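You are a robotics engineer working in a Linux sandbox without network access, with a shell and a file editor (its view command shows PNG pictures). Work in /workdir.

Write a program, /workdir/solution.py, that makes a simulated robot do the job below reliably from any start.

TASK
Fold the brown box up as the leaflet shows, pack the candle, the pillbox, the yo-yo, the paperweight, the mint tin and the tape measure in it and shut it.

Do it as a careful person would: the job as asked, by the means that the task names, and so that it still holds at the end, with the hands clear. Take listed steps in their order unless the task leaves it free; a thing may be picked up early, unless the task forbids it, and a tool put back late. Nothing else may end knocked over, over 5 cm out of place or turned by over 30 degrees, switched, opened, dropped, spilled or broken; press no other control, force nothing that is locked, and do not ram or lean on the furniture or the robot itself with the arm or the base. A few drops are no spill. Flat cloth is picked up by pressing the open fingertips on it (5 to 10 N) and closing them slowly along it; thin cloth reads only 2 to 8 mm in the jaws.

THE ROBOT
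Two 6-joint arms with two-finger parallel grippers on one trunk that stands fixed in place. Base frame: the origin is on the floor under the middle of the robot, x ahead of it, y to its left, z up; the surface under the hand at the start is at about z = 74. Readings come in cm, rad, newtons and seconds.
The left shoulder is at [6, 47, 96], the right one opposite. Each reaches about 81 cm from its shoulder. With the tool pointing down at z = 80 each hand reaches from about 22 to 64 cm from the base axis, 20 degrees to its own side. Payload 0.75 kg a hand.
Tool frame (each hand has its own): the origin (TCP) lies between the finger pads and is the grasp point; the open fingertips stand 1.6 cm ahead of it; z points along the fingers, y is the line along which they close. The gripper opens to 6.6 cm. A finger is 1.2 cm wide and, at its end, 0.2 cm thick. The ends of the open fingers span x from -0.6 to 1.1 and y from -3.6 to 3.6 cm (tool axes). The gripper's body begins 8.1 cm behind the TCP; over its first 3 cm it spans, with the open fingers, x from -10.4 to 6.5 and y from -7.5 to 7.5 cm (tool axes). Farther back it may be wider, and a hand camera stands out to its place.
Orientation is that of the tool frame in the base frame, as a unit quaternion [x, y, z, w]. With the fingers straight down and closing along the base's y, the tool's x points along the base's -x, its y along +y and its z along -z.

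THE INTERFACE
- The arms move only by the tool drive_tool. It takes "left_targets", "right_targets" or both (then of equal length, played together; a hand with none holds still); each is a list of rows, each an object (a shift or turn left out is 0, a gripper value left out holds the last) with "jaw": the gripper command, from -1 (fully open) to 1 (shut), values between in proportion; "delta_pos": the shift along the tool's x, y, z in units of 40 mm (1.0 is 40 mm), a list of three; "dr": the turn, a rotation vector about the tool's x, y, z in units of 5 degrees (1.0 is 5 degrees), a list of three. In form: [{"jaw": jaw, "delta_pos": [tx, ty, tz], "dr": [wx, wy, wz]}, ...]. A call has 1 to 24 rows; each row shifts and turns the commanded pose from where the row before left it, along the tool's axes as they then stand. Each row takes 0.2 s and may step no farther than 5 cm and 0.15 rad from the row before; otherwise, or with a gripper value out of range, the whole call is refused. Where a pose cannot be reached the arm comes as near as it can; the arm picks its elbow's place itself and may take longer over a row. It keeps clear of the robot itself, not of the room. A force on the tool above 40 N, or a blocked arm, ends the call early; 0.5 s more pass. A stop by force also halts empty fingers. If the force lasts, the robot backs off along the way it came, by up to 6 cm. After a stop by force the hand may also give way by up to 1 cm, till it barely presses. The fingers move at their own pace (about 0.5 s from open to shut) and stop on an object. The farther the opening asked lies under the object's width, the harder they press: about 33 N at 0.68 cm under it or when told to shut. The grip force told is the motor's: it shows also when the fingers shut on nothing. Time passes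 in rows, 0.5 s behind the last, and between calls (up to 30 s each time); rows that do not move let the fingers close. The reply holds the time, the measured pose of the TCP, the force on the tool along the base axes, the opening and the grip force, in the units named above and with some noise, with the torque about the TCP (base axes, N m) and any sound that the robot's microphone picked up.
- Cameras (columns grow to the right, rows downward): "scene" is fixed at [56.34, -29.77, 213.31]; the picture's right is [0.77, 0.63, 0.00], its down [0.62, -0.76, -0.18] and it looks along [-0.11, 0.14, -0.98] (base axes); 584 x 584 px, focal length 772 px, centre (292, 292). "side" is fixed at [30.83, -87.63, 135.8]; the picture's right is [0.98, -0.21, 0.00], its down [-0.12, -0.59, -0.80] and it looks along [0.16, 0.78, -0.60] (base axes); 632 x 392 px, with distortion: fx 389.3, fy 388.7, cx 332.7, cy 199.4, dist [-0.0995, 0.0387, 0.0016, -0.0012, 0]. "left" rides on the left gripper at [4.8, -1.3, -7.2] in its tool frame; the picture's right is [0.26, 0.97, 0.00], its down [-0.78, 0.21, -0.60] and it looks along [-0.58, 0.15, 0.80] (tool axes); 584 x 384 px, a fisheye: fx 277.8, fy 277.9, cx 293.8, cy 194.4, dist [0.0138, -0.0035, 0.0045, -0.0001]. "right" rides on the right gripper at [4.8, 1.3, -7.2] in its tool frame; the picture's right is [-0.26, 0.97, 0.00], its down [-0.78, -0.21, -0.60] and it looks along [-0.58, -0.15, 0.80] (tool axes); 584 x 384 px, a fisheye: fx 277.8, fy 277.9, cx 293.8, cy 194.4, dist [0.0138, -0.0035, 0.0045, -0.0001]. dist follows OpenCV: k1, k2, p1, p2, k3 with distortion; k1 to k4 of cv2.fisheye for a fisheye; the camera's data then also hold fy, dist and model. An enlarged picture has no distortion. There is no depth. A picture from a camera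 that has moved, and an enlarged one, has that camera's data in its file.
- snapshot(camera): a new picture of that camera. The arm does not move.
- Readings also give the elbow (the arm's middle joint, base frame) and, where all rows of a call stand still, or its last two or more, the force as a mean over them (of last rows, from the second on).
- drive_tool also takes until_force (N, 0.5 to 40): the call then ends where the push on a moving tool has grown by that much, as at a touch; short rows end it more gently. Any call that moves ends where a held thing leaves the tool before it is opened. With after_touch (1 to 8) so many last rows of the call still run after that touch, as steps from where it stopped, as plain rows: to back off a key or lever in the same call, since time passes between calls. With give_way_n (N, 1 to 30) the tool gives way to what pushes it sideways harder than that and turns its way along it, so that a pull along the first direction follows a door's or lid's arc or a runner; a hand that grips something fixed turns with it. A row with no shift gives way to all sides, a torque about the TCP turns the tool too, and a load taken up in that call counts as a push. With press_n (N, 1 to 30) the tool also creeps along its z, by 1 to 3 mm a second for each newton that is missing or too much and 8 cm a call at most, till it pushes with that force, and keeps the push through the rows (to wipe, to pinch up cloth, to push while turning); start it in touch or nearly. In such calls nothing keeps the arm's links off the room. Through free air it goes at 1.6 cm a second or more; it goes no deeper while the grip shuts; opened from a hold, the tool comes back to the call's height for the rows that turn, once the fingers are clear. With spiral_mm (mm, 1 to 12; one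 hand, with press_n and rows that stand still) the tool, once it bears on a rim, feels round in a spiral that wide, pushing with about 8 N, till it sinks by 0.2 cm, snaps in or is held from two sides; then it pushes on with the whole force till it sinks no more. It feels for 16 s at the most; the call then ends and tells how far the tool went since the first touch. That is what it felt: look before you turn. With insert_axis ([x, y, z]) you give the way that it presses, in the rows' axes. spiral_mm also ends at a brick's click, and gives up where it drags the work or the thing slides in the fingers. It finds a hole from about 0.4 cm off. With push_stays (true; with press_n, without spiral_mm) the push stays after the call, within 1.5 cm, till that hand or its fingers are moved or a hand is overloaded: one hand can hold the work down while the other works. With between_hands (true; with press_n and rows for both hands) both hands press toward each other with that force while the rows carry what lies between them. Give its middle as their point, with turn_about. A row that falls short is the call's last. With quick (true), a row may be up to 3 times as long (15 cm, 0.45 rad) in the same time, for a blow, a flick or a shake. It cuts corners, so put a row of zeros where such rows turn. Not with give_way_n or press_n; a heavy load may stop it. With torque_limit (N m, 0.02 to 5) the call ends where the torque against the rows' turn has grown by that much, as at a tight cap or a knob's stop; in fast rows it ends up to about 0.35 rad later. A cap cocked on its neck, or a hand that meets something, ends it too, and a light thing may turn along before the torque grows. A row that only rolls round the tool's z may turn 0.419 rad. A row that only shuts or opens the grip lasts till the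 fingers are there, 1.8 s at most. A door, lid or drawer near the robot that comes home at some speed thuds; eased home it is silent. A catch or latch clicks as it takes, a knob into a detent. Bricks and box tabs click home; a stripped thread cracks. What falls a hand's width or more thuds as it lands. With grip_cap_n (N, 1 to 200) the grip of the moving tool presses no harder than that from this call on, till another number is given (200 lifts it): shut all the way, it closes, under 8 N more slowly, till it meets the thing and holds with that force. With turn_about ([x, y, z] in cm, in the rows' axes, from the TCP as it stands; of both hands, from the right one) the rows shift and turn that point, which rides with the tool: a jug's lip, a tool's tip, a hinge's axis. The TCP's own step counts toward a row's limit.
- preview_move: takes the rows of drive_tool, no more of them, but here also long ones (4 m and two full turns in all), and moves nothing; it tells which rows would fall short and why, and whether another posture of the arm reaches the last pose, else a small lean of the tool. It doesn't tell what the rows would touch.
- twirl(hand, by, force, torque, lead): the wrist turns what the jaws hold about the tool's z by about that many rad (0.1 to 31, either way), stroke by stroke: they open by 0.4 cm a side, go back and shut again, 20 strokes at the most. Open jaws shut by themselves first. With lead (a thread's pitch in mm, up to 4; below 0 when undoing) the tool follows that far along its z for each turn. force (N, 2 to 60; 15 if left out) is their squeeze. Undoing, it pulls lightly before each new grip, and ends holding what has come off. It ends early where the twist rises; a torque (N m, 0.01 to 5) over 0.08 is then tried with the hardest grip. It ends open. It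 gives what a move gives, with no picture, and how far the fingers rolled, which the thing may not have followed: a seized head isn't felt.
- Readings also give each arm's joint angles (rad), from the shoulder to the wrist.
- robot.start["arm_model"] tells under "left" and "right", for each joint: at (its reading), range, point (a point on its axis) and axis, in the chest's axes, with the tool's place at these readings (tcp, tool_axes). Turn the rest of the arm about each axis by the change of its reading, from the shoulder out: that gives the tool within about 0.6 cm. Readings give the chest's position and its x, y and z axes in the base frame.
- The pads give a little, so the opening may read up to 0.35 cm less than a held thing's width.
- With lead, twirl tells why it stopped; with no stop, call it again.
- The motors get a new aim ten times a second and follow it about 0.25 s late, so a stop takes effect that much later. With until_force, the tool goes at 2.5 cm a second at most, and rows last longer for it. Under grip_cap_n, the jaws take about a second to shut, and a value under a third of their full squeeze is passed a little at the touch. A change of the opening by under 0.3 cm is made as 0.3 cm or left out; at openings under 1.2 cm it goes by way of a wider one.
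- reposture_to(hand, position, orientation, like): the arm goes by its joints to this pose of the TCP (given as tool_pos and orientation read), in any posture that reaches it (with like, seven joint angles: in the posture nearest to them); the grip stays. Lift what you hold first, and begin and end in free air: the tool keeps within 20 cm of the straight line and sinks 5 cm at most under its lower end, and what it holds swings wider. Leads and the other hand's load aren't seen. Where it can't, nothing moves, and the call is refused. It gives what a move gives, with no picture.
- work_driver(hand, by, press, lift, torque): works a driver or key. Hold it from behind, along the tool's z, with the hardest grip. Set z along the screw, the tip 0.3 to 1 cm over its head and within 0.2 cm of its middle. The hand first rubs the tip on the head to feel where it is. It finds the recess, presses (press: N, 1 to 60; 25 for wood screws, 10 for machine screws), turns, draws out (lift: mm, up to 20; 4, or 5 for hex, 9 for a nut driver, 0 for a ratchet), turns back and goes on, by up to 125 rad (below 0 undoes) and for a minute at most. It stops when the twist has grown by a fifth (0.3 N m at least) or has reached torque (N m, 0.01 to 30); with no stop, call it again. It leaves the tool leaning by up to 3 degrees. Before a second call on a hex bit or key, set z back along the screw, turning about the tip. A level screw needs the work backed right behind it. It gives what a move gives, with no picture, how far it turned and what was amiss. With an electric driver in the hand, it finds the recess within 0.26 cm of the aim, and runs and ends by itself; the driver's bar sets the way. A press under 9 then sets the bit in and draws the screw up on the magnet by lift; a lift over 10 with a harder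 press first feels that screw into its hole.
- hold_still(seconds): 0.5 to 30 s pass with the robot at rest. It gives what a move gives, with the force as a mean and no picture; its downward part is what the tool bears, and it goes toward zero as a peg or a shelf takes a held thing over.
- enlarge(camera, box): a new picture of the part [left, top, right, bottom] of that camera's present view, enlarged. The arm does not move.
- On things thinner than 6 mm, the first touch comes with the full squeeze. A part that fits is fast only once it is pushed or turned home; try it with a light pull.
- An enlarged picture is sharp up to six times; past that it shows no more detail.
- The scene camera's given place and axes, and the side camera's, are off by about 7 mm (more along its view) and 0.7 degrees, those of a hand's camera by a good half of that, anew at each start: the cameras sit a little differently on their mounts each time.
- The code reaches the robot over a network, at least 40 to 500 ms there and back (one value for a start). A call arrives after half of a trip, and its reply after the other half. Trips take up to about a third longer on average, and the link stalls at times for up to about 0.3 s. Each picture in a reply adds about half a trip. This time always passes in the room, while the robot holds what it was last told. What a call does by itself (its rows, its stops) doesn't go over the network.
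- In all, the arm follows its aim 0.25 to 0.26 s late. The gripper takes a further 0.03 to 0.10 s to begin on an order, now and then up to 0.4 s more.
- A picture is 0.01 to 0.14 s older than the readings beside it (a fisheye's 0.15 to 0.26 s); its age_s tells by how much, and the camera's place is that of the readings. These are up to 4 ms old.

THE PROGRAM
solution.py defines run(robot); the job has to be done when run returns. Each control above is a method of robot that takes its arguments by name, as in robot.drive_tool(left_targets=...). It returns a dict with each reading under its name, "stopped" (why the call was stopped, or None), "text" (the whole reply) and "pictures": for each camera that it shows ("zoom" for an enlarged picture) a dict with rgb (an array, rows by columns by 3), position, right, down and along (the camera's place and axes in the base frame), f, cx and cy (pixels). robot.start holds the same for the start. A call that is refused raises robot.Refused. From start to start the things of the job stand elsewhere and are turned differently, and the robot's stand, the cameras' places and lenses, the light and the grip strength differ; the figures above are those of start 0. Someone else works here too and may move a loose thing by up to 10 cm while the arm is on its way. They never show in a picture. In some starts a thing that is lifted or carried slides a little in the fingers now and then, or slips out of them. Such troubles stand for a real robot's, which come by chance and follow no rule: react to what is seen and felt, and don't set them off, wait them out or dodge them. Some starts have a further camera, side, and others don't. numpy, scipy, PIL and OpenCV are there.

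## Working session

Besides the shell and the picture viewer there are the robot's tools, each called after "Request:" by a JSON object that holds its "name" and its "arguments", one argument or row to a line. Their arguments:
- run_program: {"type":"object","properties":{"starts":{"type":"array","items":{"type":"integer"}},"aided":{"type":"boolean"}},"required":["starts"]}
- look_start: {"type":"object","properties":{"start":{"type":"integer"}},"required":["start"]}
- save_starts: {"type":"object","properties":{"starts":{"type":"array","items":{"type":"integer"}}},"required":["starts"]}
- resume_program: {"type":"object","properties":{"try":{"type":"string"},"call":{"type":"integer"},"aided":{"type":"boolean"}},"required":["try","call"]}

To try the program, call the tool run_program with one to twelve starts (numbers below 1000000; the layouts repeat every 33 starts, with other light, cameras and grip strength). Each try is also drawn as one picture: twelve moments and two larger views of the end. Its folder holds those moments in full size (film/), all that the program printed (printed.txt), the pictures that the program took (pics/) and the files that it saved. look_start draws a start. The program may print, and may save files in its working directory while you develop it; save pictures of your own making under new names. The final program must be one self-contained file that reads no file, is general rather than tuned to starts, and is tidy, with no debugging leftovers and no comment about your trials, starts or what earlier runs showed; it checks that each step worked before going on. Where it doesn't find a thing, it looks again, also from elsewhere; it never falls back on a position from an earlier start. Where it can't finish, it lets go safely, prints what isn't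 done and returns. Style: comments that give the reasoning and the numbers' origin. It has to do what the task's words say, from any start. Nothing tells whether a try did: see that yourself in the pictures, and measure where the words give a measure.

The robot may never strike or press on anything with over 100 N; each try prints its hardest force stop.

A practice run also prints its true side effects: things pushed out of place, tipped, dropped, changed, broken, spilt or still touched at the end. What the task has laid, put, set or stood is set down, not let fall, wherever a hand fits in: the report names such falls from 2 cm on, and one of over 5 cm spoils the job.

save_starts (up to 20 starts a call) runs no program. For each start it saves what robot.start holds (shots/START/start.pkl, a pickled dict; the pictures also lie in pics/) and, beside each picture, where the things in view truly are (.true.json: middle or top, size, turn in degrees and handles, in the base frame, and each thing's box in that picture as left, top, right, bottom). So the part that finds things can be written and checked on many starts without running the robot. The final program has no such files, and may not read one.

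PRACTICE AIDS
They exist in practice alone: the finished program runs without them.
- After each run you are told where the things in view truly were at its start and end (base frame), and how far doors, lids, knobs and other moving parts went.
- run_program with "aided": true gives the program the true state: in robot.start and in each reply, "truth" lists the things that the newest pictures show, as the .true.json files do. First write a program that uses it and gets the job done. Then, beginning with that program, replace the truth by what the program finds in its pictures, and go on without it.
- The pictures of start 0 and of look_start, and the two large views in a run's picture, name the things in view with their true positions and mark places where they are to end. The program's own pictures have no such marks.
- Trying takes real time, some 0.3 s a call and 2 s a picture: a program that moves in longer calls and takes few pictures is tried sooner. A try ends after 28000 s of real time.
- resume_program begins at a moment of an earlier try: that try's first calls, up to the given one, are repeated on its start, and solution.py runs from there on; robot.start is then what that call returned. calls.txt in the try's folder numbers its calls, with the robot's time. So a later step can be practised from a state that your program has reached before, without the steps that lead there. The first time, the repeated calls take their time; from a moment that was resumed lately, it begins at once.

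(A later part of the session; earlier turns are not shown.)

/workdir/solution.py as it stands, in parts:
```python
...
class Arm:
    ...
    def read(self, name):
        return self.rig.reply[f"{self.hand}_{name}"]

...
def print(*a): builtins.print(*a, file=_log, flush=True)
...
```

```bash
cd /workdir; sed -n 430,815p s/g_steps.py
```

```text
            arm.line(job.world(self.pose(*self.LOW[0], pitch, x)))
        else:
            job.rig.clicks = 0
            self.roll(job, pitch)
        if self.squeeze(job, pitch, x) and job.rig.clicks < 2:
            self.seat(job, x * (self.presses > 0))

    def through(self, job, rows, pitch, push, x=-2.0):
        job.left.push = job.box.R @ vec(*push)
        job.left.line(*(job.world(self.pose(*row, pitch, x)) for row in rows), step=0.6)

    def roll(self, job, pitch):
        holder, arm = job.right, job.left
        side = self.hold(job.box.angles["near side"]).opened(3.5)
        job.hover(holder, side)
        holder.line(job.world(side))
        holder.settle(0.15, 2)
        holder.grip(0)
        holder.line(job.world(self.hold(90)), step=1)
        holder.settle(0.15, 2)
        holder.push = -4 * UP
        holder.stay()
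        if self.hangs_over(job.box):
            self.gather(job, pitch)
        else:
            # Setting the side upright lets its ear press the strip down by up to 2 cm, so the fingertip goes in low.
            y, z = job.box.front_profile()[0][2]
            under = max(z - 2.5, THING_TOP + 0.1)
            start = self.pose(max(y + 1.8, 8), under, 4, pitch)
            job.hover(arm, start, rise=4, glance=False)
            arm.line(job.world(start))
            arm.settle(0.2, 2)
            self.through(job, [(y - 0.8, under, 4)] + self.OVER, pitch, (0, -1.5, 0))
            self.fold_down(job, self.DOWN[:2], pitch, (0, -1, -3))
            self.fold_down(job, self.DOWN[2:], pitch)
        # The jaws may start late. They get a move of their own, since a fingertip that goes low with them
        # still open passes the inner wall's edge, which then sticks on the pad.
        self.fold_down(job, self.IN, pitch)
        self.fold_down(job, self.LOW[:1], pitch)
        holder.unload()
        holder.grip(4)

    def gather(self, job, pitch):
        """Swing up a strip that hangs over the box with the outer finger, and roll the inner one onto it."""
        start = min(job.box.angles["front wall"], 60) - 12
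        poses = [self.gatherer(k, -36, WIDE, pitch) for k in np.linspace(start, 95, 8)]
        job.hover(job.left, poses[0].shifted(1.5 * Y), glance=False)
        job.left.line(job.world(poses[0].shifted(1.5 * Y)))
        job.left.settle(0.2, 2)
        job.left.push = job.box.R @ vec(0, -3, 0)
        job.left.line(*map(job.world, poses), step=0.6)
        job.left.line(*(job.world(self.gatherer(95, roll, opening, pitch))
                        for roll, opening in ((-36, 4.4), (-20, 3.8), (0, 3.6))), step=0.6)

    def fold_down(self, job, rows, pitch, push=(0, 0, -3)):
        self.through(job, rows, pitch, push)
        if job.left.pose().p[2] > job.left.goal.p[2] + 1.1:
            self.leave(job, pitch)
            raise Snag("the inner wall does not go down")

    def squeeze(self, job, pitch, x):
        """Returns whether the roll closed."""
        arm = job.left
        self.through(job, self.LOW, pitch, (0, 0, -3), x)
        for force in (8, 14):
            if arm.pose().p[2] > arm.goal.p[2] + 0.4:
                self.through(job, self.LOW[-1:], pitch, (0, 0, -force), x)
        self.through(job, self.SQUEEZE, pitch, (0, 0, 0), x)
        upright, width = arm.goal, WIDE
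        for _ in range(5):
            # Rocking the hand lifts the inner wall off the floor a little, which frees the tabs.
            arm.line(upright.turned(turn(job.box.R @ X, -12), upright.tips), upright, step=0.8)
            width = arm.grip(0)
            if width < self.THICK + 0.03:
                break
        self.missed = width < CARD / 3
        closed = 2 * CARD < width < self.THICK + 0.03
        if closed:
            # The squeeze has drawn the box to the hand.
            drawn = job.box.local(arm.pose().tips)[1] - (HALF_DEPTH - ROLL_TOP / 2)
            job.box = job.box.folded(ROLLED).moved(job.box.point(drawn * Y), job.box.yaw)
        self.leave(job, pitch, x)
        return closed

    def leave(self, job, pitch, x=-2.0):
        """Open wide enough for the whole strip, which would wedge between the pads if it sprang back."""
        if not job.right.is_up():       # the holding hand goes first; the opened hands would meet
            job.right.unload()
            job.right.grip(4)
            job.right.line(*(job.right.goal.shifted(job.box.R @ k) for k in (vec(0, -1, 5), vec(0, -6, 9))))
        height = max(job.box.local(job.left.pose().tips)[2], 1.0)
        job.left.push = np.zeros(3)
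        job.left.line(*(eased(job.left.hand, job.world(self.pose(y, z, opening, pitch, x)), spare=-0.25)
                        for y, z, opening in ((-2.6, height, 4), (-5, height + 0.5, WIDE), (-4, 9, WIDE))), step=1.2)

    def seat(self, job, x):
        """Press on the roll with the fingertips' broad side across it."""
        arm, on_top = job.left, self.pressing.ways[job.way(self.pressing)][0].shifted(x * X)
        on_top = on_top.shifted(-0.28 * on_top.R[:, 0])     # the middle of a fingertip lies off the tool's axis
        job.hover(arm, on_top, rise=3, glance=False)
        arm.line(job.world(on_top.shifted(1.2 * UP)))
        arm.settle(0.12, 2)
        arm.line(job.world(on_top), step=0.5)
        for force in (18, 24, 30):
            arm.bear(force)
            if job.rig.clicks >= 2:
                break


class BackEars(Step):
    """Squeeze the back ears flat against the sides so that they rest square; half-way in they jam the back wall."""
    name, hinges = "squaring the back ears", ("far back ear", "near back ear")

    def __init__(self):
        self.pin = Pin("left", vec(0, 3, CARD), (-15, -22, -5), 3)
        self.need = Need("right", {0: [self.pose(end, 2.6, y, 4.5) for end in ENDS for y in (-12, -6.4)]})

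    @staticmethod
    def pose(end, inside, y, width):
        """The inner fingertip stands `inside` the side wall's crease."""
        return hand_at(vec(ENDS[end] * (HALF_WIDTH - inside + width / 2), y, 1.8), tipped(20), X, width)

    @staticmethod
    def open_ends(box, wanted):
        return [end for end in ENDS if box.angles[f"{end} back ear"] < wanted]

    def done(self, job):
        return not self.open_ends(job.box, 82)

    def will_do(self, job):
        return not self.open_ends(job.box, 72)

    def needs(self, box):
        return [self.pin.need, self.need]

    def run(self, job):
        arm, squeeze = job.right, blend([(2.6, -7, 4.5), (0.2, -6.4, 0.4)], 6)
        self.pin.press(job, glance=True)
        for end in self.open_ends(job.box, 82):
            job.hover(arm, self.pose(end, 2.6, -12, 4.5), glance=False)
            arm.line(job.world(self.pose(end, 2.6, -12, 4.5)))
            arm.settle(0.15, 2)
            arm.line(job.world(self.pose(end, *squeeze[0])), step=1)
            arm.cap = 15
            arm.follow(job.world(self.pose(end, *row)) for row in squeeze[1:])
            arm.grip(0, cap=15)
            arm.follow([job.world(self.pose(end, *row)) for row in squeeze[::-1]]
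                       + arm.straight(job.world(self.pose(end, 2.6, -10.5, 4.5)), step=0.6,
                                      start=job.world(self.pose(end, *squeeze[0]))))
            arm.cap = 200


BACK_HINGE = PANELS["back wall"].hinge


def on_lid(back, lid, along, out=0.0):
    """The point `along` from the lid's hinge and `out` from its outer face, at these angles of back wall and lid."""
    way, outward = vec(0, -cos(back + lid), sin(back + lid)), vec(0, -sin(back + lid), -cos(back + lid))
    return BACK_HINGE + BACK_WALL * vec(0, -cos(back), sin(back)) + along * way + (out + CARD / 2) * outward


def on_wing(end, back, lid=0.0, bent=0.0):
    """The hand on a lid wing that is `bent` inward. It pitches less than the lid, as the wing slides in the pads."""
    root, grip, ahead = (on_lid(back, lid, along, out) + PANELS[f"{end} wing"].hinge * X
                         for along, out in ((9, -CARD / 2), (9, -1.7), (10, -CARD / 2)))
    return hand_at(grip, tipped(25 - 0.65 * (back + lid)), X).turned(turn(ahead - root, ENDS[end] * bent), root)


def take_wing(job, grip, cap):
    arm, before = job.right, grip.shifted(-4 * grip.R[:, 2]).opened(3)
    job.hover(arm, before, rise=3, glance=False)
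    arm.line(job.world(before), job.world(grip))
    arm.settle(0.15, 2)
    arm.grip(0, cap)


def leave_wing(arm):
    arm.grip(3)
    arm.line(arm.goal.shifted(-7 * arm.goal.R[:, 2]))


class RaiseBack(Step):
    """Swing back wall and lid upright by a wing while the left hand pins the floor; they rest at 30 degrees."""
    name, hinges = "raising the back wall", ("back wall",)

    def __init__(self):
        self.pin = Pin("left", vec(0, 3, CARD), (-15, -22, -5), 3)
        self.need = Need("right", {end: [on_wing(end, k) for k in (0, 45, 93)] + [on_wing(end, 42, bent=15)]
                                   for end in ENDS})

    def done(self, job):
        return job.box.angles["back wall"] >= 22

    def needs(self, box):
        return [self.pin.need, self.need]

    def run(self, job):
        end, start = job.way(self.need), job.box.angles["back wall"]
        self.pin.press(job, glance=True)
        take_wing(job, on_wing(end, start), 10)
        swing = [on_wing(end, k) for k in np.r_[np.linspace(start, 93, 22), np.linspace(93, 42, 12)]]
        # The pads have set the wing square; bent inward before it is let go, it rests as far in as before.
        job.right.follow(map(job.world, swing + [on_wing(end, 42, bent=k) for k in (5, 10, 15)]))
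        leave_wing(job.right)
        job.box = job.box.folded({"back wall": 29})


class Shut(Step):
    """The right hand pushes the lid over while the left pins the box. Then the right backs the box, and the left
    takes the lid's front corner between its fingertips and steers the tuck in.

    The tuck has to be steered because it is left sprung: its push on the front wall is all that holds the lid."""
    name, hinges = "shutting the lid", ("back wall",)
    tries = 7
    # Back wall, lid, where the front fingertip pushes, the hand's tilt and opening. In the last row the rear
    # fingertip has come to lie against the back wall.
    SWING = np.array([(25, 0, 15, 55, 1), (60, 4, 13.5, 55, 1), (88, 10, 11, 50, 2), (89, 35, 7, 45, 4.5),
                      (89, 55, 5, 42, 5.9), (89, 66, 5, 38.5, 5.95)])
    BACK, TUCK = 89, 110        # the tuck's edge clears the front wall by 1 cm at this angle

    def __init__(self):
        # The slanting fingertips stand on their lower corners, 0.4 cm farther out: on the middle of the roll's top.
        self.pin = Pin("left", vec(0, HALF_DEPTH - ROLL_TOP / 2 - 0.4, RIM + 0.35), (-45,), 3)
        self.pushing = Need("right", {sign: [self.behind(self.SWING[0], sign)]
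                                      + [self.pusher(*row, sign) for row in self.SWING[1:]] for sign in (1, -1)})
        self.steering = Need("left", {way: [self.presser(66, -5, 6, way, 2), self.presser(72, -5, 6, way),
                                            self.nest(72, 45, way), self.nest(81, self.TUCK, way),
                                            self.presser(92, -12, 5, way)]
                                      for way in ((1, 0), (-1, 0), (1, -4), (-1, -4))})
        self.jammed = False

    @staticmethod
    def pusher(back, lid, along, tilt, opening, sign, off=0.0):
        return straddle(on_lid(back, lid, along, off), -Y, -tilt, opening, sign, opening)

    def behind(self, row, sign):
        return self.pusher(*row, sign, 1.5).shifted(-6 * Y)

    def presser(self, lid, roll, opening, way, off=0.0):
        """A way is the hand's sign and its place along the lid's front edge."""
        return straddle(on_lid(self.BACK, lid, LID - 2, off) + way[1] * X, Y, roll, opening, way[0], opening)

    def nest(self, lid, tuck, way):
        """One fingertip on the lid and the other on the tuck, 2.3 cm from its crease."""
        u, n = 2.3 * vec(cos(tuck), -sin(tuck)) + CARD / 2 * vec(sin(tuck), cos(tuck) - 1)
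        _, y, z = on_lid(self.BACK, lid, LID + u, n) - on_lid(self.BACK, lid, LID - 2)
        return self.presser(lid, np.degrees(np.arctan2(z, y)), np.hypot(y, z), way)

    @staticmethod
    def slope(box):
        return box.angles["back wall"] + box.angles["lid"]

    def done(self, job):
        return self.slope(job.box) >= 176.5

    def will_do(self, job):
        return self.slope(job.box) >= 171

    def wing_bend(self, box):
        """Poses that bend a wing in again if a jam has pushed it out."""
        end = min(ENDS, key=lambda end: box.angles[f"{end} wing"])
        pushed_out = self.jammed and box.angles[f"{end} wing"] < 86
        return [on_wing(end, box.angles["back wall"], box.angles["lid"], k) for k in (0, 6, 12, 18)] * pushed_out

    def needs(self, box):
        bend = self.wing_bend(box)
        return [self.pin.need, Need("right", {0: bend})] if bend else [self.pin.need, self.pushing, self.steering]

    def run(self, job):
        bend, self.jammed = self.wing_bend(job.box), False
        if bend:
            self.pin.press(job, glance=True)
            take_wing(job, bend[0], 20)
            job.right.follow(map(job.world, bend))
            leave_wing(job.right)
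            return
        if self.slope(job.box) > 162:       # the tuck is in, but not right down
            way = job.way(self.steering)
            job.hover(job.left, self.presser(81, -12, 5.5, way), rise=3)
            self.press_home(job, way)
        else:
            self.swing_over(job, job.right, job.way(self.pushing))
        job.box = job.box.folded(SHUT)
        job.rig.call("hold_still", seconds=20)      # a lid that is not held springs open in this time

    def swing_over(self, job, arm, sign):
        back, lid = job.box.angles["back wall"], job.box.angles["lid"]
        if lid > 15:
            # A creased lid would bend before the back wall rose and jam its wings on the ears, so the
            # fingertips push at the corner first, and then spread over back wall and lid.
            keys = [(back, lid, 0.6, 55, 1.2), (self.BACK, lid, 0.6, 55, 1.2), (self.BACK, 35, 5, 60, 6),
                    self.SWING[-1]]
        else:
            start = [np.interp(back + lid, self.SWING[:, :2].sum(1), column) for column in self.SWING.T[2:]]
            keys = [(back, lid, *start)] + [(b, max(k, lid), *rest) for b, k, *rest in self.SWING
                                            if b + k > back + lid]
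        swing = [job.world(self.pusher(*row, sign)) for a, b in zip(keys, keys[1:])
                 for row in blend([a, b], int(abs(np.subtract(b, a)) @ (0.2, 0.2, 0, 0, 1)) + 2)[1:]]
        self.pin.press(job, glance=True)
        job.hover(arm, self.behind(keys[0], sign), rise=4, glance=False)
        behind = job.world(self.behind(keys[0], sign))
        arm.line(behind, job.world(self.pusher(*keys[0], sign, 1)))
        try:
            self.jammed = True
            arm.follow(swing)
            if (arm.goal.p - arm.pose().p) @ arm.goal.R[:, 2] > 0.8:       # friction alone leaves half of that
                raise Snag("the lid has jammed")
            arm.settle(0.1, 2)
            self.jammed = False
            self.steer(job, job.left, job.way(self.steering))
        except Snag:
            # Let go of, the lid would spring against the hand and shove the box, so it is eased open again.
            job.left.back_off()
            reached = np.argmin([np.linalg.norm(pose.p - arm.pose().p) for pose in swing])
            arm.follow(swing[reached::-1])
            arm.line(behind)
            job.box = job.box.folded(SPRUNG)
            raise
        arm.line(arm.goal.shifted(-4 * arm.goal.R[:, 2]))

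    def steer(self, job, arm, way):
        arm.unload()
        arm.line(arm.goal.shifted(job.box.R @ vec(0, 7, 5)))
        # The right hand holds the lid close to its hinge, where 1 cm makes 11 degrees. So the left comes in high,
        # and goes down along the lid's arc.
        arc = [job.world(self.presser(lid, -5, 6, way, 2)) for lid in (51, 58, 66)]
        high = [eased(arm.hand, pose) for pose in (arc[0].shifted(9 * job.box.R @ Y), *arc[:2])]
        arm.travel(high[0], 10)
        arm.line(high[1])
        arm.line(high[2], arc[2], step=1)
        arm.settle(0.15, 2)
        arm.line(job.world(self.presser(72, -5, 6, way)), step=0.6)
        start = np.clip(job.box.angles["tuck"] - 12, 30, 70)
        arm.line(job.world(self.nest(72, start, way)), step=0.6)
        arm.follow(job.world(self.nest(72, tuck, way)) for tuck in np.linspace(start, self.TUCK, 12))
        arm.settle(0.1, 2)
        # The outer finger comes to lie on the front wall at about 82 degrees; the lid goes on down as it lets go.
        arm.follow(job.world(self.nest(lid, self.TUCK, way)) for lid in (*range(73, 84), 83))
        arm.line(job.world(self.presser(86, -12, 3, way)), job.world(self.presser(86, -12, 5.5, way)), step=0.6)
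        self.press_home(job, way)

    def press_home(self, job, way):
        """The lid is pressed a little past level, since it springs back by 2 degrees."""
        job.left.line(job.world(self.presser(93.5, -12, 5.5, way)), step=0.4)
        job.rig.call("hold_still", seconds=10)      # the creases settle in this time
        job.left.line(job.world(self.presser(91, -12, 5.5, way, 3)), step=0.6)


class Carry:
    """Take the box to another place: by a side wall that stands, or by pressing on the floor and sliding it."""

    def __init__(self, room, box):
        ways = {}
        for end, s in ENDS.items():
            angle = box.angles[f"{end} side"]
            grip = PANELS[f"{end} side"].hinge + 2.5 * vec(s * cos(angle), 0, sin(angle))
            ways.update({("grip", end, k): [hand_at(grip, -UP, k * X, 3)] for k in (-1, 1) if angle > 62})
        self.turns = bool(ways)     # a pressed blank drags on the table too much for the fingertips to turn it
        spots = () if ways else (0,) if max(box.angles[f"{end} side"] for end in ENDS) > 20 else (-5, -11, 2)
        ways.update({("press", y, k): [hand_at(vec(0, y, CARD), -UP, turn(UP, k) @ Y, 2.4)]
                     for y in spots for k in (0, 90, -90)})
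        here = {way: place_of(room, box).ease("right", poses)[0] for way, poses in ways.items()}
        self.need = Need("right", {way: ways[way] for way in ways if here[way] >= min(max(here.values()), 0)})

    def run(self, job, place):
        arm, ways = job.right, self.need.ways
        both = Places(job.room, np.array([job.box.origin, place.origin]), vec(job.box.yaw, place.yaw))
        way = max(ways, key=lambda k: min(both.ease("right", ways[k]).min(), 0.5))
        pose = ways[way][0]
        job.hover(arm, pose)
        arm.line(job.world(pose), step=1.5)
        goal = place.world(pose.opened(None))
        if self.turns:
            arm.grip(0)
            # The pads set the wall's angle. It is left leaning out a little, or a lid wing could land on its rim.
            root, outward = PANELS[f"{way[1]} side"].hinge, turn(Y, 4 * ENDS[way[1]])
            goal = place.world(pose.opened(None).shifted(X * (root - pose.tips)).turned(outward, root))
        else:
            arm.bear(19)
        job.box = place
        arm.line(goal, step=1)
        arm.settle(0.2)
        arm.unload()
        arm.grip(pose.opening)
```

```bash
cd /workdir; cat s/*.py > /tmp/final.py; grep -n "#" s/c_box.py s/d_cam.py s/e_fit.py s/h_pack.py | cut -d: -f3- | sed 's/.*# /# /' ; sed -n 1,18p s/i_job.py; grep -n -i -E "start [0-9]|starts |trial|run [0-9]|earlier run|debug|todo|truth|open\(|pickle|imwrite|layout" /tmp/final.py; awk 'length>120' /tmp/final.py; grep -n "print(" /tmp/final.py; python3 -m pyflakes /tmp/final.py 2>&1 | head
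```

```text
# ----------------------------------------------------------------------------------------------- box model
# Box frame: origin under the middle of the floor, Y toward the front wall, X toward the "far" side (the box
# is worked with its front to the robot's left). Outlines are measured on the flat blank.
# thickness; every hinge lies in the middle of it
# hinge to hinge or edge
# height of the rolled front wall
# middle of the crease, on the flat blank
# direction from the crease to the free edge, on the flat blank
# counter-clockwise
# grain and origin of the blank's raster
# The rolled front wall holds itself, its ears and the sides square.
# So do the walls hold all that hangs on the lid, once its tuck is in.
# where they rest if the tuck does not hold
# The inner faces of a folded crease meet short of the hinge.
# ------------------------------------------------------------------------------------------------- cameras
# pixel centres lie at whole numbers
# ------------------------------------------------------------------------------- fitting the box to pictures
# Card on one side only makes an outline, known by its colour; any other line is a change of shade.
# An edge that is seen end-on crowds its samples on a few pixels, and each of them tells so much less.
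# A change of shade is more easily found by chance than an outline, so it has to be clearer and counts less.
# outline samples in view
# of them, those that the picture bears out
# inverse covariance of the camera's shift and turn
# Neighbouring samples err alike, so about six of them count as one.
# An unfolded ear lies in line with a wall's outline; unless that counts too, the ear takes the credit for it.
# The strip bends at its top crease first, and at the inner one when that is square. Unless it is
# rolled round the ears, it springs well back from upright.
# Both creases spring back by half unless the tuck holds them; one that is unbroken stays flat.
# A crease that was bent well never lies flat again. An ear may stand outward, having been pressed on the
# flat card while its side wall was bent over.
# Where the arms hide much, a wrong place can match the silhouette; the old place then fits the lines better.
# A lid that was pushed over is shut or has sprung back; the two are so unlike that each is placed by
# itself. A sprung lid stands so high that a few degrees shift it far, so only the tray tells the place.
# A rolled wall shows few lines of its own, yet one that has sprung open outscores it by more than this.
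# a wrong shape is misplaced, and a misplaced box is misread
# the slanting view is set anew by the first choice
# a crease's friction lets it rest so far apart
# --------------------------------------------------------------------------------------------- calibration
# The gears' backlash adds about 0.06 cm and 0.004 rad to what the picture leaves open.
# How far each may be off: arm joints, wrist joints, the mount's place and turn; then that shift and turn.
# -------------------------------------------------------------------------------------- finding the things
# the clearest outline on its top
# turn after which that outline looks the same; 0 for a round one
# whether the face is printed and whether it has a red ring: 1 yes, -1 no, 0 either
# its place on the box's floor
# The cells leave about 1 cm between neighbours and to the lid's wings, and 2 cm for a finger between the rows
# and along the front and the back. The tape measure's length allows for its tab at either end.
# the point under its middle on the surface that bears it
# direction of its x
# by how much it is tipped about its x, after a fall
# the templates reach so many cells from their middle
# Edges as complex numbers of twice their direction, so that it is all one which side is the lighter,
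# and of size 1 on their crests unless they are fainter than 0.15 a cm.
# The plain candle mottles by under 0.011 and the prints by over 0.022. Card is 0.3 redder than green,
# the yo-yo's ring 0.42 or more.
# the surest match goes first
# the things score 0.6 or more, stray edges up to 0.51
# The weakest of its four sides counts extra, or any straight edge would do for half of it.
# ------------------------------------------------------------------------------------------------- packing
# a hand reaches farther by leaning about its closing line
# how high over a thing's foot the middle of the pads holds it
# whether it ends in the box
# A thing that is tipped is taken at the height of its middle, by the ends of the line it is tipped about.
# The fingers are wedges that thicken by these slopes from their tips; the gripper's body follows them.
# A wall gives way by half a cm. Into the box the hand leans less, since it is less exact when it leans.
# It is carried just clear of what lies along its way, so that it cannot fall far.
# It may stand a little off its cell where a neighbour crowds it.
# several times what the heaviest thing needs, and harmless to the tin
# A thing that fell into the box is set down anew, wherever it landed.
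# What is tipped goes first, and what has failed again and again goes last.
# if the scene camera sees it there again, it is believed
# it is still held, and goes back to where it stood
# It meets the table with an edge and turns flat between the pads, or else holds the hand up.


# ------------------------------------------------------------------------------------------------- the job

# Calibration views in the blank's frame: fingertips (x, y, z), turn about the vertical, lean toward -y and +x.
VIEWS = {"right": [(-5, 0, 17, 0, 0, 0), (-3, -5, 11, -69, 0, 0), (3, 5, 10, -34, 23, 11),
                   (1, -3, 10, 69, 17, -17), (5, 7, 11, 126, -6, 23), (-5, 7, 9, 57, -17, 11),
                   (-5, -10, 9, 11, 11, -23), (7, -5, 9, 137, 23, 0)],
         "left": [(-3, 21, 17, 0, 0, -11), (-1, 17, 11, -57, 11, -17), (1, 11, 11, -34, 23, -29),
                  (-3, 19, 10, -126, 17, -6), (-1, 9, 11, -92, 6, -34), (-7, 15, 10, 34, -6, -23),
                  (3, 19, 10, 69, 23, -17), (5, 17, 10, -137, 29, -17)]}


def view_poses(hand):
    return [hand_at(vec(x, y, z), -UP, Y, WIDE).turned(spin(np.radians([b, -a, 0])) @ turn(UP, heading), vec(x, y, z))
            for x, y, z, heading, a, b in VIEWS[hand]]


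1362:        # The edge stays on the outer fingertip, as the crease breaks, if that starts `deeper` than the inner one
1434:            inset = (width + gap) / 2 - self.flap.length - 0.45     # the outer tip starts 0.45 cm off the edge
2855:            print(f"Stopped ({snag}); looking again.")
2922:            print(f"Giving up: {trouble}. Not done: {', '.join(step.name for step in self.steps)}.")
python3.13: No module named pyflakes
```

```bash
cd /workdir; cp -r s w/s_bak25; cat s/*.py > solution.py; python3 -c "
ns={}; exec(compile(open('solution.py').read(),'solution.py','exec'),ns); print('run' in ns)"; cp solution.py w/final_v1.py; wc -l solution.py; md5sum solution.py
```

```text
True
2928 solution.py
5b734c59a50eb10ce82aefccf1c2fe7d  solution.py
```

Request:
{"name": "run_program", "arguments": {
  "starts": [235,236,237,238,239,240,241,242,244,245,246,300]
}}

```text
start 235: the program ran to its end; ended at 1976 s after 1158 calls; force stops 1, the hardest at 40 N; side effects: none; picture: runs/133_start235/film.png
truly, at the start (base frame, cm): brown box middle [40.2, -18.7, 74.1], turned -160.0 degrees; candle middle [33.9, 16.7, 76.2], turned -84.0 degrees; brown box inside top [40.3, -18.9, 74.3], turned -160.0 degrees; pillbox middle [34.9, 7.7, 75.8], turned -84.0 degrees; yo-yo middle [42.9, 17.6, 76.2], turned -84.0 degrees; paperweight middle [43.9, 8.7, 75.9], turned -84.0 degrees; mint tin middle [51.8, 18.6, 75.7], turned -84.0 degrees; tape measure middle [52.6, 9.6, 75.7], turned -84.0 degrees; blue kit board middle [43.4, 13.2, 74.4], turned -84.0 degrees; brown box right front ear middle [24.8, -12.4, 74.1], turned to -0.0 degrees (shut 90.0, open 0.0); brown box front wall middle [36.6, -8.5, 74.1], turned to -0.0 degrees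 (shut 90.0, open 0.0); brown box wall top middle [35.7, -6.0, 74.1], turned to -0.0 degrees (shut 90.0, open 0.0); brown box right side middle [28.5, -22.9, 74.1], turned to 0.0 degrees (shut 90.0, open 0.0); brown box inner wall middle [34.9, -3.6, 74.1], turned to 0.0 degrees (shut 90.0, open 0.0); brown box left front ear middle [48.2, -4.1, 74.1], turned to -0.0 degrees (shut 90.0, open 0.0); brown box right back ear middle [32.2, -33.1, 74.1], turned to 0.0 degrees (shut 90.0, open 0.0)
truly, at the end (base frame, cm): brown box middle [34.7, -14.9, 74.1], turned -176.0 degrees; candle middle [29.0, -18.6, 75.6], turned -154.0 degrees; brown box inside top [34.8, -15.0, 74.3], turned -176.0 degrees; pillbox middle [28.6, -12.6, 75.2], turned -109.0 degrees; yo-yo middle [34.3, -18.8, 75.6], turned 13.0 degrees; paperweight middle [33.8, -11.9, 75.3], turned -175.0 degrees; mint tin middle [40.5, -17.5, 75.1], turned -86.0 degrees; tape measure middle [39.9, -11.4, 75.2], turned -83.0 degrees; brown box back wall middle [35.4, -23.6, 76.4], turned to 87.4 degrees (shut 90.0, open 0.0); brown box right back ear middle [27.8, -23.7, 76.3], turned to 89.6 degrees (shut 90.0, open 0.0); brown box left back ear middle [43.0, -22.6, 76.4], turned to 90.0 degrees (shut 90.0, open 0.0); brown box lid middle [34.8, -15.6, 78.5], turned to 93.9 degrees (shut 90.0, open 0.0); brown box right lid wing middle [25.3, -16.0, 76.7], turned to 95.2 degrees (shut 90.0, open 0.0); brown box right side middle [24.7, -15.6, 76.4], turned to 91.2 degrees (shut 90.0, open 0.0); blue kit board middle [43.4, 13.2, 74.4], turned -84.0 degrees; brown box left lid wing middle [44.3, -14.6, 76.7], turned to 95.0 degrees (shut 90.0, open 0.0)
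truly, parts that move: brown box right front ear turns from 90 (shut) to 0 (open) degrees: -0 at the start, -56.6 to 130.5 on the way, 89.6 at the end; brown box front wall turns from 90 (shut) to 0 (open) degrees: -0 at the start, -0.1 to 90.7 on the way, 89.4 at the end; brown box wall top turns from 90 (shut) to 0 (open) degrees: -0 at the start, -0.1 to 97.6 on the way, 84.3 at the end; brown box right side turns from 90 (shut) to 0 (open) degrees: 0 at the start, 0 to 154.1 on the way, 91.2 at the end; brown box inner wall turns from 90 (shut) to 0 (open) degrees: 0 at the start, -0.1 to 109 on the way, 94.8 at the end; brown box left front ear turns from 90 (shut) to 0 (open) degrees: -0 at the start, -12.6 to 122.1 on the way, 89.6 at the end; brown box right back ear turns from 90 (shut) to 0 (open) degrees: 0 at the start, -56.6 to 172 on the way, 89.6 at the end; brown box right lid wing turns from 90 (shut) to 0 (open) degrees: 0 at the start, 0 to 172 on the way, 95.2 at the end
Stopped (the force on the tool passed its limit at 40 N); looking again.

start 236: the program ran to its end; ended at 2029 s after 1097 calls; force stops 1, the hardest at 40 N; side effects: none; picture: runs/133_start236/film.png
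truly, at the start (base frame, cm): brown box middle [40.5, -11.8, 74.1], turned -169.0 degrees; candle middle [34.0, 22.4, 76.2], turned -89.0 degrees; brown box inside top [40.6, -11.9, 74.3], turned -169.0 degrees; pillbox middle [34.2, 13.4, 75.8], turned -89.0 degrees; yo-yo middle [43.0, 22.6, 76.2], turned -89.0 degrees; paperweight middle [43.2, 13.6, 75.9], turned -89.0 degrees; mint tin middle [52.0, 22.8, 75.7], turned -89.0 degrees; tape measure middle [51.9, 13.8, 75.7], turned -89.0 degrees; brown box right front ear middle [26.2, -3.2, 74.1], turned to -0.0 degrees (shut 90.0, open 0.0); brown box right side middle [28.3, -14.2, 74.1], turned to 0.0 degrees (shut 90.0, open 0.0); blue kit board middle [43.1, 18.1, 74.4], turned -89.0 degrees; brown box front wall middle [38.4, -1.1, 74.1], turned to -0.0 degrees (shut 90.0, open 0.0); brown box wall top middle [37.9, 1.5, 74.1], turned to -0.0 degrees (shut 90.0, open 0.0); brown box inner wall middle [37.4, 4.0, 74.1], turned to 0.0 degrees (shut 90.0, open 0.0); brown box right back ear middle [30.4, -24.8, 74.1], turned to 0.0 degrees (shut 90.0, open 0.0); brown box back wall middle [42.6, -22.5, 74.1], turned to -0.0 degrees (shut 90.0, open 0.0)
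truly, at the end (base frame, cm): brown box middle [37.7, -10.6, 74.1], turned -172.0 degrees; candle middle [32.1, -14.5, 75.6], turned 7.0 degrees; brown box inside top [37.7, -10.8, 74.3], turned -172.0 degrees; pillbox middle [31.2, -8.8, 75.2], turned -127.0 degrees; yo-yo middle [37.3, -14.4, 75.6], turned -21.0 degrees; paperweight middle [36.6, -7.6, 75.3], turned -172.0 degrees; mint tin middle [43.8, -12.7, 75.1], turned -82.0 degrees; tape measure middle [42.0, -6.6, 75.2], turned -81.0 degrees; brown box right back ear middle [31.3, -20.0, 76.4], turned to 89.4 degrees (shut 90.0, open 0.0); brown box back wall middle [38.9, -19.3, 76.4], turned to 87.2 degrees (shut 90.0, open 0.0); blue kit board middle [43.1, 18.1, 74.4], turned -89.0 degrees; brown box lid middle [37.8, -11.3, 78.6], turned to 92.9 degrees (shut 90.0, open 0.0); brown box left back ear middle [46.4, -17.8, 76.4], turned to 89.4 degrees (shut 90.0, open 0.0); brown box right lid wing middle [28.3, -12.4, 76.9], turned to 96.8 degrees (shut 90.0, open 0.0); brown box right side middle [27.6, -12.0, 76.4], turned to 90.6 degrees (shut 90.0, open 0.0); brown box left lid wing middle [47.2, -9.7, 76.9], turned to 94.1 degrees (shut 90.0, open 0.0)
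truly, parts that move: brown box right front ear turns from 90 (shut) to 0 (open) degrees: -0 at the start, -29.5 to 128.7 on the way, 89.6 at the end; brown box right side turns from 90 (shut) to 0 (open) degrees: 0 at the start, 0 to 147.3 on the way, 90.6 at the end; brown box front wall turns from 90 (shut) to 0 (open) degrees: -0 at the start, -0.1 to 91.6 on the way, 89.4 at the end; brown box wall top turns from 90 (shut) to 0 (open) degrees: -0 at the start, -0 to 98.5 on the way, 93.2 at the end; brown box inner wall turns from 90 (shut) to 0 (open) degrees: 0 at the start, -0.9 to 109 on the way, 85.9 at the end; brown box right back ear turns from 90 (shut) to 0 (open) degrees: 0 at the start, -29.4 to 172 on the way, 89.4 at the end; brown box back wall turns from 90 (shut) to 0 (open) degrees: -0 at the start, -1.4 to 90.7 on the way, 87.2 at the end; brown box lid flap turns from 90 (shut) to 0 (open) degrees: 0 at the start, 0 to 136.3 on the way, 86.6 at the end
Stopped (the force on the tool passed its limit at 40 N); looking again.
Stopped (the candle is not where it was); looking again.
Stopped (the grip on the tape measure is amiss); looking again.

start 237: the program ran to its end; ended at 2033 s after 1053 calls; force stops 0; side effects: none; picture: runs/133_start237/film.png
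truly, at the start (base frame, cm): brown box middle [44.5, -16.4, 74.1], turned -157.0 degrees; candle middle [35.3, 24.8, 76.2], turned -98.0 degrees; brown box inside top [44.6, -16.6, 74.3], turned -157.0 degrees; pillbox middle [34.1, 15.9, 75.8], turned -98.0 degrees; yo-yo middle [44.3, 23.5, 76.2], turned -98.0 degrees; paperweight middle [43.0, 14.6, 75.9], turned -98.0 degrees; mint tin middle [53.2, 22.2, 75.7], turned -98.0 degrees; tape measure middle [51.6, 13.3, 75.7], turned -98.0 degrees; brown box right front ear middle [28.7, -11.1, 74.1], turned to -0.0 degrees (shut 90.0, open 0.0); brown box front wall middle [40.2, -6.4, 74.1], turned to -0.0 degrees (shut 90.0, open 0.0); brown box wall top middle [39.2, -4.0, 74.1], turned to -0.0 degrees (shut 90.0, open 0.0); blue kit board middle [43.6, 19.0, 74.4], turned -98.0 degrees; brown box inner wall middle [38.2, -1.7, 74.1], turned to 0.0 degrees (shut 90.0, open 0.0); brown box right side middle [33.1, -21.3, 74.1], turned to 0.0 degrees (shut 90.0, open 0.0); brown box left front ear middle [51.5, -1.2, 74.1], turned to -0.0 degrees (shut 90.0, open 0.0); brown box right back ear middle [37.5, -31.3, 74.1], turned to 0.0 degrees (shut 90.0, open 0.0)
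truly, at the end (base frame, cm): brown box middle [36.8, -11.7, 74.1], turned -177.0 degrees; candle middle [30.9, -15.3, 75.6], turned -95.0 degrees; brown box inside top [36.8, -11.8, 74.3], turned -177.0 degrees; pillbox middle [30.2, -9.0, 75.2], turned -94.0 degrees; yo-yo middle [36.7, -15.6, 75.6], turned -95.0 degrees; paperweight middle [35.8, -8.6, 75.3], turned -118.0 degrees; mint tin middle [42.7, -14.5, 75.1], turned -87.0 degrees; tape measure middle [41.4, -8.2, 75.2], turned -95.0 degrees; brown box back wall middle [37.3, -20.4, 76.4], turned to 87.1 degrees (shut 90.0, open 0.0); brown box right back ear middle [29.7, -20.5, 76.4], turned to 89.3 degrees (shut 90.0, open 0.0); brown box left back ear middle [44.9, -19.6, 76.4], turned to 89.3 degrees (shut 90.0, open 0.0); blue kit board middle [43.6, 19.0, 74.4], turned -98.0 degrees; brown box lid middle [36.9, -12.4, 78.8], turned to 91.5 degrees (shut 90.0, open 0.0); brown box right lid wing middle [27.2, -12.6, 77.1], turned to 92.7 degrees (shut 90.0, open 0.0); brown box right side middle [26.7, -12.3, 76.4], turned to 89.3 degrees (shut 90.0, open 0.0); brown box left lid wing middle [46.4, -11.5, 77.1], turned to 92.9 degrees (shut 90.0, open 0.0)
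truly, parts that move: brown box right front ear turns from 90 (shut) to 0 (open) degrees: -0 at the start, -28.9 to 126.3 on the way, 89.6 at the end; brown box front wall turns from 90 (shut) to 0 (open) degrees: -0 at the start, -0.4 to 92.2 on the way, 89.4 at the end; brown box wall top turns from 90 (shut) to 0 (open) degrees: -0 at the start, -0 to 97.8 on the way, 82.2 at the end; brown box inner wall turns from 90 (shut) to 0 (open) degrees: 0 at the start, 0 to 108.9 on the way, 96.8 at the end; brown box right side turns from 90 (shut) to 0 (open) degrees: 0 at the start, 0 to 146.9 on the way, 89.3 at the end; brown box left front ear turns from 90 (shut) to 0 (open) degrees: -0 at the start, -11.7 to 123.8 on the way, 90.2 at the end; brown box right back ear turns from 90 (shut) to 0 (open) degrees: 0 at the start, -28.9 to 172 on the way, 89.3 at the end; brown box right lid wing turns from 90 (shut) to 0 (open) degrees: 0 at the start, 0 to 165.1 on the way, 92.7 at the end
Stopped (the grip on the tape measure is amiss); looking again.

start 238: the program ran to its end; ended at 1897 s after 1096 calls; force stops 1, the hardest at 40 N; side effects: none; picture: runs/133_start238/film.png
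truly, at the start (base frame, cm): brown box middle [39.7, -10.1, 74.1], turned 170.0 degrees; candle middle [35.0, 25.9, 76.2], turned -92.0 degrees; brown box inside top [39.6, -10.2, 74.3], turned 170.0 degrees; pillbox middle [34.6, 16.9, 75.8], turned -92.0 degrees; yo-yo middle [44.0, 25.5, 76.2], turned -92.0 degrees; paperweight middle [43.6, 16.5, 75.9], turned -92.0 degrees; mint tin middle [53.0, 25.1, 75.7], turned -92.0 degrees; tape measure middle [52.3, 16.1, 75.7], turned -92.0 degrees; brown box right side middle [27.4, -8.0, 74.1], turned to 0.0 degrees (shut 90.0, open 0.0); brown box front wall middle [41.5, 0.7, 74.1], turned to -0.0 degrees (shut 90.0, open 0.0); brown box right front ear middle [29.3, 3.1, 74.1], turned to -0.0 degrees (shut 90.0, open 0.0); brown box wall top middle [41.9, 3.3, 74.1], turned to -0.0 degrees (shut 90.0, open 0.0); brown box inner wall middle [42.4, 5.8, 74.1], turned to -0.0 degrees (shut 90.0, open 0.0); brown box back wall middle [37.8, -20.8, 74.1], turned to -0.0 degrees (shut 90.0, open 0.0); brown box right back ear middle [25.6, -18.7, 74.1], turned to 0.0 degrees (shut 90.0, open 0.0); blue kit board middle [43.8, 21.0, 74.4], turned -92.0 degrees
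truly, at the end (base frame, cm): brown box middle [38.1, -9.9, 74.1], turned -172.0 degrees; candle middle [32.6, -13.9, 75.6], turned -85.0 degrees; brown box inside top [38.1, -10.0, 74.3], turned -172.0 degrees; pillbox middle [31.4, -7.7, 75.2], turned -85.0 degrees; yo-yo middle [38.2, -13.8, 75.6], turned -101.0 degrees; paperweight middle [37.0, -7.1, 75.3], turned -113.0 degrees; mint tin middle [44.3, -12.1, 75.1], turned -82.0 degrees; tape measure middle [43.2, -6.0, 75.2], turned -80.0 degrees; brown box right back ear middle [31.7, -19.2, 76.3], turned to 89.5 degrees (shut 90.0, open 0.0); brown box back wall middle [39.3, -18.5, 76.4], turned to 87.2 degrees (shut 90.0, open 0.0); blue kit board middle [43.8, 21.0, 74.4], turned -92.0 degrees; brown box left back ear middle [46.8, -17.0, 76.4], turned to 89.6 degrees (shut 90.0, open 0.0); brown box lid middle [38.2, -10.6, 78.6], turned to 93.3 degrees (shut 90.0, open 0.0); brown box right lid wing middle [28.7, -11.6, 76.8], turned to 95.7 degrees (shut 90.0, open 0.0); brown box right side middle [28.1, -11.3, 76.4], turned to 91.2 degrees (shut 90.0, open 0.0); brown box left lid wing middle [47.7, -8.9, 76.8], turned to 89.6 degrees (shut 90.0, open 0.0)
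truly, parts that move: brown box right side turns from 90 (shut) to 0 (open) degrees: 0 at the start, 0 to 145.9 on the way, 91.2 at the end; brown box front wall turns from 90 (shut) to 0 (open) degrees: -0 at the start, -0.1 to 90.7 on the way, 89.4 at the end; brown box right front ear turns from 90 (shut) to 0 (open) degrees: -0 at the start, -21 to 135.3 on the way, 89.6 at the end; brown box wall top turns from 90 (shut) to 0 (open) degrees: -0 at the start, -0 to 97.7 on the way, 85.6 at the end; brown box inner wall turns from 90 (shut) to 0 (open) degrees: -0 at the start, -1 to 103.8 on the way, 93.4 at the end; brown box back wall turns from 90 (shut) to 0 (open) degrees: -0 at the start, -0.3 to 90.8 on the way, 87.2 at the end; brown box right back ear turns from 90 (shut) to 0 (open) degrees: 0 at the start, -21.1 to 172 on the way, 89.5 at the end; brown box left lid wing turns from 90 (shut) to 0 (open) degrees: 0 at the start, 0 to 159.2 on the way, 89.6 at the end
Stopped (the force on the tool passed its limit at 40 N); looking again.
Stopped (the grip on the yo-yo is amiss); looking again.
Stopped (the grip on the tape measure is amiss); looking again.

start 239: the program ran to its end; ended at 1707 s after 984 calls; force stops 0; side effects: none; picture: runs/133_start239/film.png
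truly, at the start (base frame, cm): brown box middle [46.0, -13.5, 74.1], turned -178.0 degrees; candle middle [34.8, 23.3, 76.2], turned -88.0 degrees; brown box inside top [46.0, -13.7, 74.3], turned -178.0 degrees; pillbox middle [35.2, 14.3, 75.8], turned -88.0 degrees; yo-yo middle [43.8, 23.7, 76.2], turned -88.0 degrees; paperweight middle [44.2, 14.7, 75.9], turned -88.0 degrees; mint tin middle [52.8, 24.1, 75.7], turned -88.0 degrees; tape measure middle [52.9, 15.1, 75.7], turned -88.0 degrees; brown box right side middle [33.6, -13.8, 74.1], turned to 0.0 degrees (shut 90.0, open 0.0); brown box right front ear middle [33.3, -2.7, 74.1], turned to -0.0 degrees (shut 90.0, open 0.0); brown box front wall middle [45.7, -2.6, 74.1], turned to -0.0 degrees (shut 90.0, open 0.0); brown box right back ear middle [33.9, -24.7, 74.1], turned to 0.0 degrees (shut 90.0, open 0.0); brown box wall top middle [45.6, 0.0, 74.1], turned to -0.0 degrees (shut 90.0, open 0.0); brown box inner wall middle [45.6, 2.5, 74.1], turned to 0.0 degrees (shut 90.0, open 0.0); blue kit board middle [44.0, 19.2, 74.4], turned -88.0 degrees; brown box back wall middle [46.3, -24.4, 74.1], turned to -0.0 degrees (shut 90.0, open 0.0)
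truly, at the end (base frame, cm): brown box middle [36.6, -10.2, 74.1], turned -175.0 degrees; candle middle [30.9, -14.0, 75.6], turned -84.0 degrees; brown box inside top [36.6, -10.4, 74.3], turned -175.0 degrees; pillbox middle [30.7, -8.4, 75.2], turned -144.0 degrees; yo-yo middle [36.4, -14.3, 75.6], turned -82.0 degrees; paperweight middle [35.9, -7.7, 75.3], turned -115.0 degrees; mint tin middle [42.9, -12.9, 75.1], turned -84.0 degrees; tape measure middle [42.3, -7.0, 75.2], turned -84.0 degrees; brown box right back ear middle [29.8, -19.3, 76.4], turned to 89.3 degrees (shut 90.0, open 0.0); brown box back wall middle [37.4, -19.0, 76.4], turned to 87.1 degrees (shut 90.0, open 0.0); brown box right lid wing middle [27.0, -11.5, 77.1], turned to 90.2 degrees (shut 90.0, open 0.0); brown box lid middle [36.7, -11.0, 78.8], turned to 91.5 degrees (shut 90.0, open 0.0); brown box right side middle [26.5, -11.2, 76.4], turned to 89.6 degrees (shut 90.0, open 0.0); brown box left back ear middle [45.0, -17.8, 76.4], turned to 89.3 degrees (shut 90.0, open 0.0); blue kit board middle [44.0, 19.2, 74.4], turned -88.0 degrees; brown box right front ear middle [28.5, -2.6, 76.4], turned to 89.6 degrees (shut 90.0, open 0.0)
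truly, parts that move: brown box right side turns from 90 (shut) to 0 (open) degrees: 0 at the start, 0 to 145.8 on the way, 89.6 at the end; brown box right front ear turns from 90 (shut) to 0 (open) degrees: -0 at the start, -27 to 132.8 on the way, 89.6 at the end; brown box front wall turns from 90 (shut) to 0 (open) degrees: -0 at the start, -0.4 to 90.7 on the way, 89.4 at the end; brown box right back ear turns from 90 (shut) to 0 (open) degrees: 0 at the start, -26.9 to 172 on the way, 89.3 at the end; brown box wall top turns from 90 (shut) to 0 (open) degrees: -0 at the start, -0 to 98.5 on the way, 93 at the end; brown box inner wall turns from 90 (shut) to 0 (open) degrees: 0 at the start, -0.9 to 105.1 on the way, 86.1 at the end; brown box back wall turns from 90 (shut) to 0 (open) degrees: -0 at the start, -1.3 to 90.7 on the way, 87.1 at the end; brown box lid flap turns from 90 (shut) to 0 (open) degrees: 0 at the start, 0 to 133.9 on the way, 87.7 at the end

start 240: the program ran to its end; ended at 1955 s after 1104 calls; force stops 1, the hardest at 41 N; side effects: none; picture: runs/133_start240/film.png
truly, at the start (base frame, cm): brown box middle [41.6, -8.2, 74.1], turned 150.0 degrees; candle middle [41.6, 26.7, 76.2], turned -88.0 degrees; brown box inside top [41.5, -8.3, 74.3], turned 150.0 degrees; pillbox middle [42.0, 17.7, 75.8], turned -88.0 degrees; yo-yo middle [50.6, 27.0, 76.2], turned -88.0 degrees; paperweight middle [51.0, 18.0, 75.9], turned -88.0 degrees; mint tin middle [59.6, 27.3, 75.7], turned -88.0 degrees; tape measure middle [59.7, 18.3, 75.7], turned -88.0 degrees; brown box right side middle [30.9, -1.9, 74.1], turned to 0.0 degrees (shut 90.0, open 0.0); brown box right back ear middle [25.4, -11.3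, 74.1], turned to 0.0 degrees (shut 90.0, open 0.0); brown box right front ear middle [36.6, 7.7, 74.1], turned to -0.0 degrees (shut 90.0, open 0.0); brown box back wall middle [36.0, -17.6, 74.1], turned to -0.0 degrees (shut 90.0, open 0.0); brown box front wall middle [47.1, 1.2, 74.1], turned to -0.0 degrees (shut 90.0, open 0.0); brown box wall top middle [48.4, 3.4, 74.1], turned to -0.0 degrees (shut 90.0, open 0.0); blue kit board middle [50.8, 22.5, 74.4], turned -88.0 degrees; brown box inner wall middle [49.7, 5.6, 74.1], turned to 0.0 degrees (shut 90.0, open 0.0)
truly, at the end (base frame, cm): brown box middle [38.8, -10.8, 74.1], turned -172.0 degrees; candle middle [33.0, -14.7, 75.6], turned -35.0 degrees; brown box inside top [38.8, -11.0, 74.3], turned -172.0 degrees; pillbox middle [31.9, -8.6, 75.2], turned -52.0 degrees; yo-yo middle [38.7, -14.8, 75.6], turned -37.0 degrees; paperweight middle [37.8, -8.0, 75.3], turned -173.0 degrees; mint tin middle [45.0, -13.1, 75.1], turned -83.0 degrees; tape measure middle [44.0, -7.0, 75.2], turned -81.0 degrees; brown box right back ear middle [32.3, -20.1, 76.4], turned to 89.7 degrees (shut 90.0, open 0.0); brown box back wall middle [39.9, -19.5, 76.4], turned to 87.1 degrees (shut 90.0, open 0.0); brown box lid middle [38.9, -11.5, 78.9], turned to 90.9 degrees (shut 90.0, open 0.0); brown box left back ear middle [47.4, -18.1, 76.4], turned to 89.5 degrees (shut 90.0, open 0.0); brown box right lid wing middle [29.2, -12.5, 77.2], turned to 90.9 degrees (shut 90.0, open 0.0); brown box right side middle [28.7, -12.2, 76.4], turned to 89.4 degrees (shut 90.0, open 0.0); blue kit board middle [51.0, 22.9, 74.4], turned -89.0 degrees; brown box left lid wing middle [48.3, -9.9, 77.2], turned to 93.2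 degrees (shut 90.0, open 0.0)
truly, parts that move: brown box right side turns from 90 (shut) to 0 (open) degrees: 0 at the start, 0 to 153.2 on the way, 89.4 at the end; brown box right back ear turns from 90 (shut) to 0 (open) degrees: 0 at the start, -50.2 to 172 on the way, 89.7 at the end; brown box right front ear turns from 90 (shut) to 0 (open) degrees: -0 at the start, -50.3 to 127.7 on the way, 89.6 at the end; brown box back wall turns from 90 (shut) to 0 (open) degrees: -0 at the start, -0.6 to 90.7 on the way, 87.1 at the end; brown box front wall turns from 90 (shut) to 0 (open) degrees: -0 at the start, -0.2 to 90.7 on the way, 89.4 at the end; brown box wall top turns from 90 (shut) to 0 (open) degrees: -0 at the start, -0 to 98.5 on the way, 80.6 at the end; brown box inner wall turns from 90 (shut) to 0 (open) degrees: 0 at the start, -0.8 to 109.7 on the way, 98.4 at the end; brown box left lid wing turns from 90 (shut) to 0 (open) degrees: 0 at the start, 0 to 172 on the way, 93.2 at the end
Stopped (the force on the tool passed its limit at 41 N); looking again.

start 241: the program ran to its end; ended at 436 s after 269 calls; force stops 0; side effects: favour box right dust is still touched; favour box left side is still touched; picture: runs/133_start241/film.png
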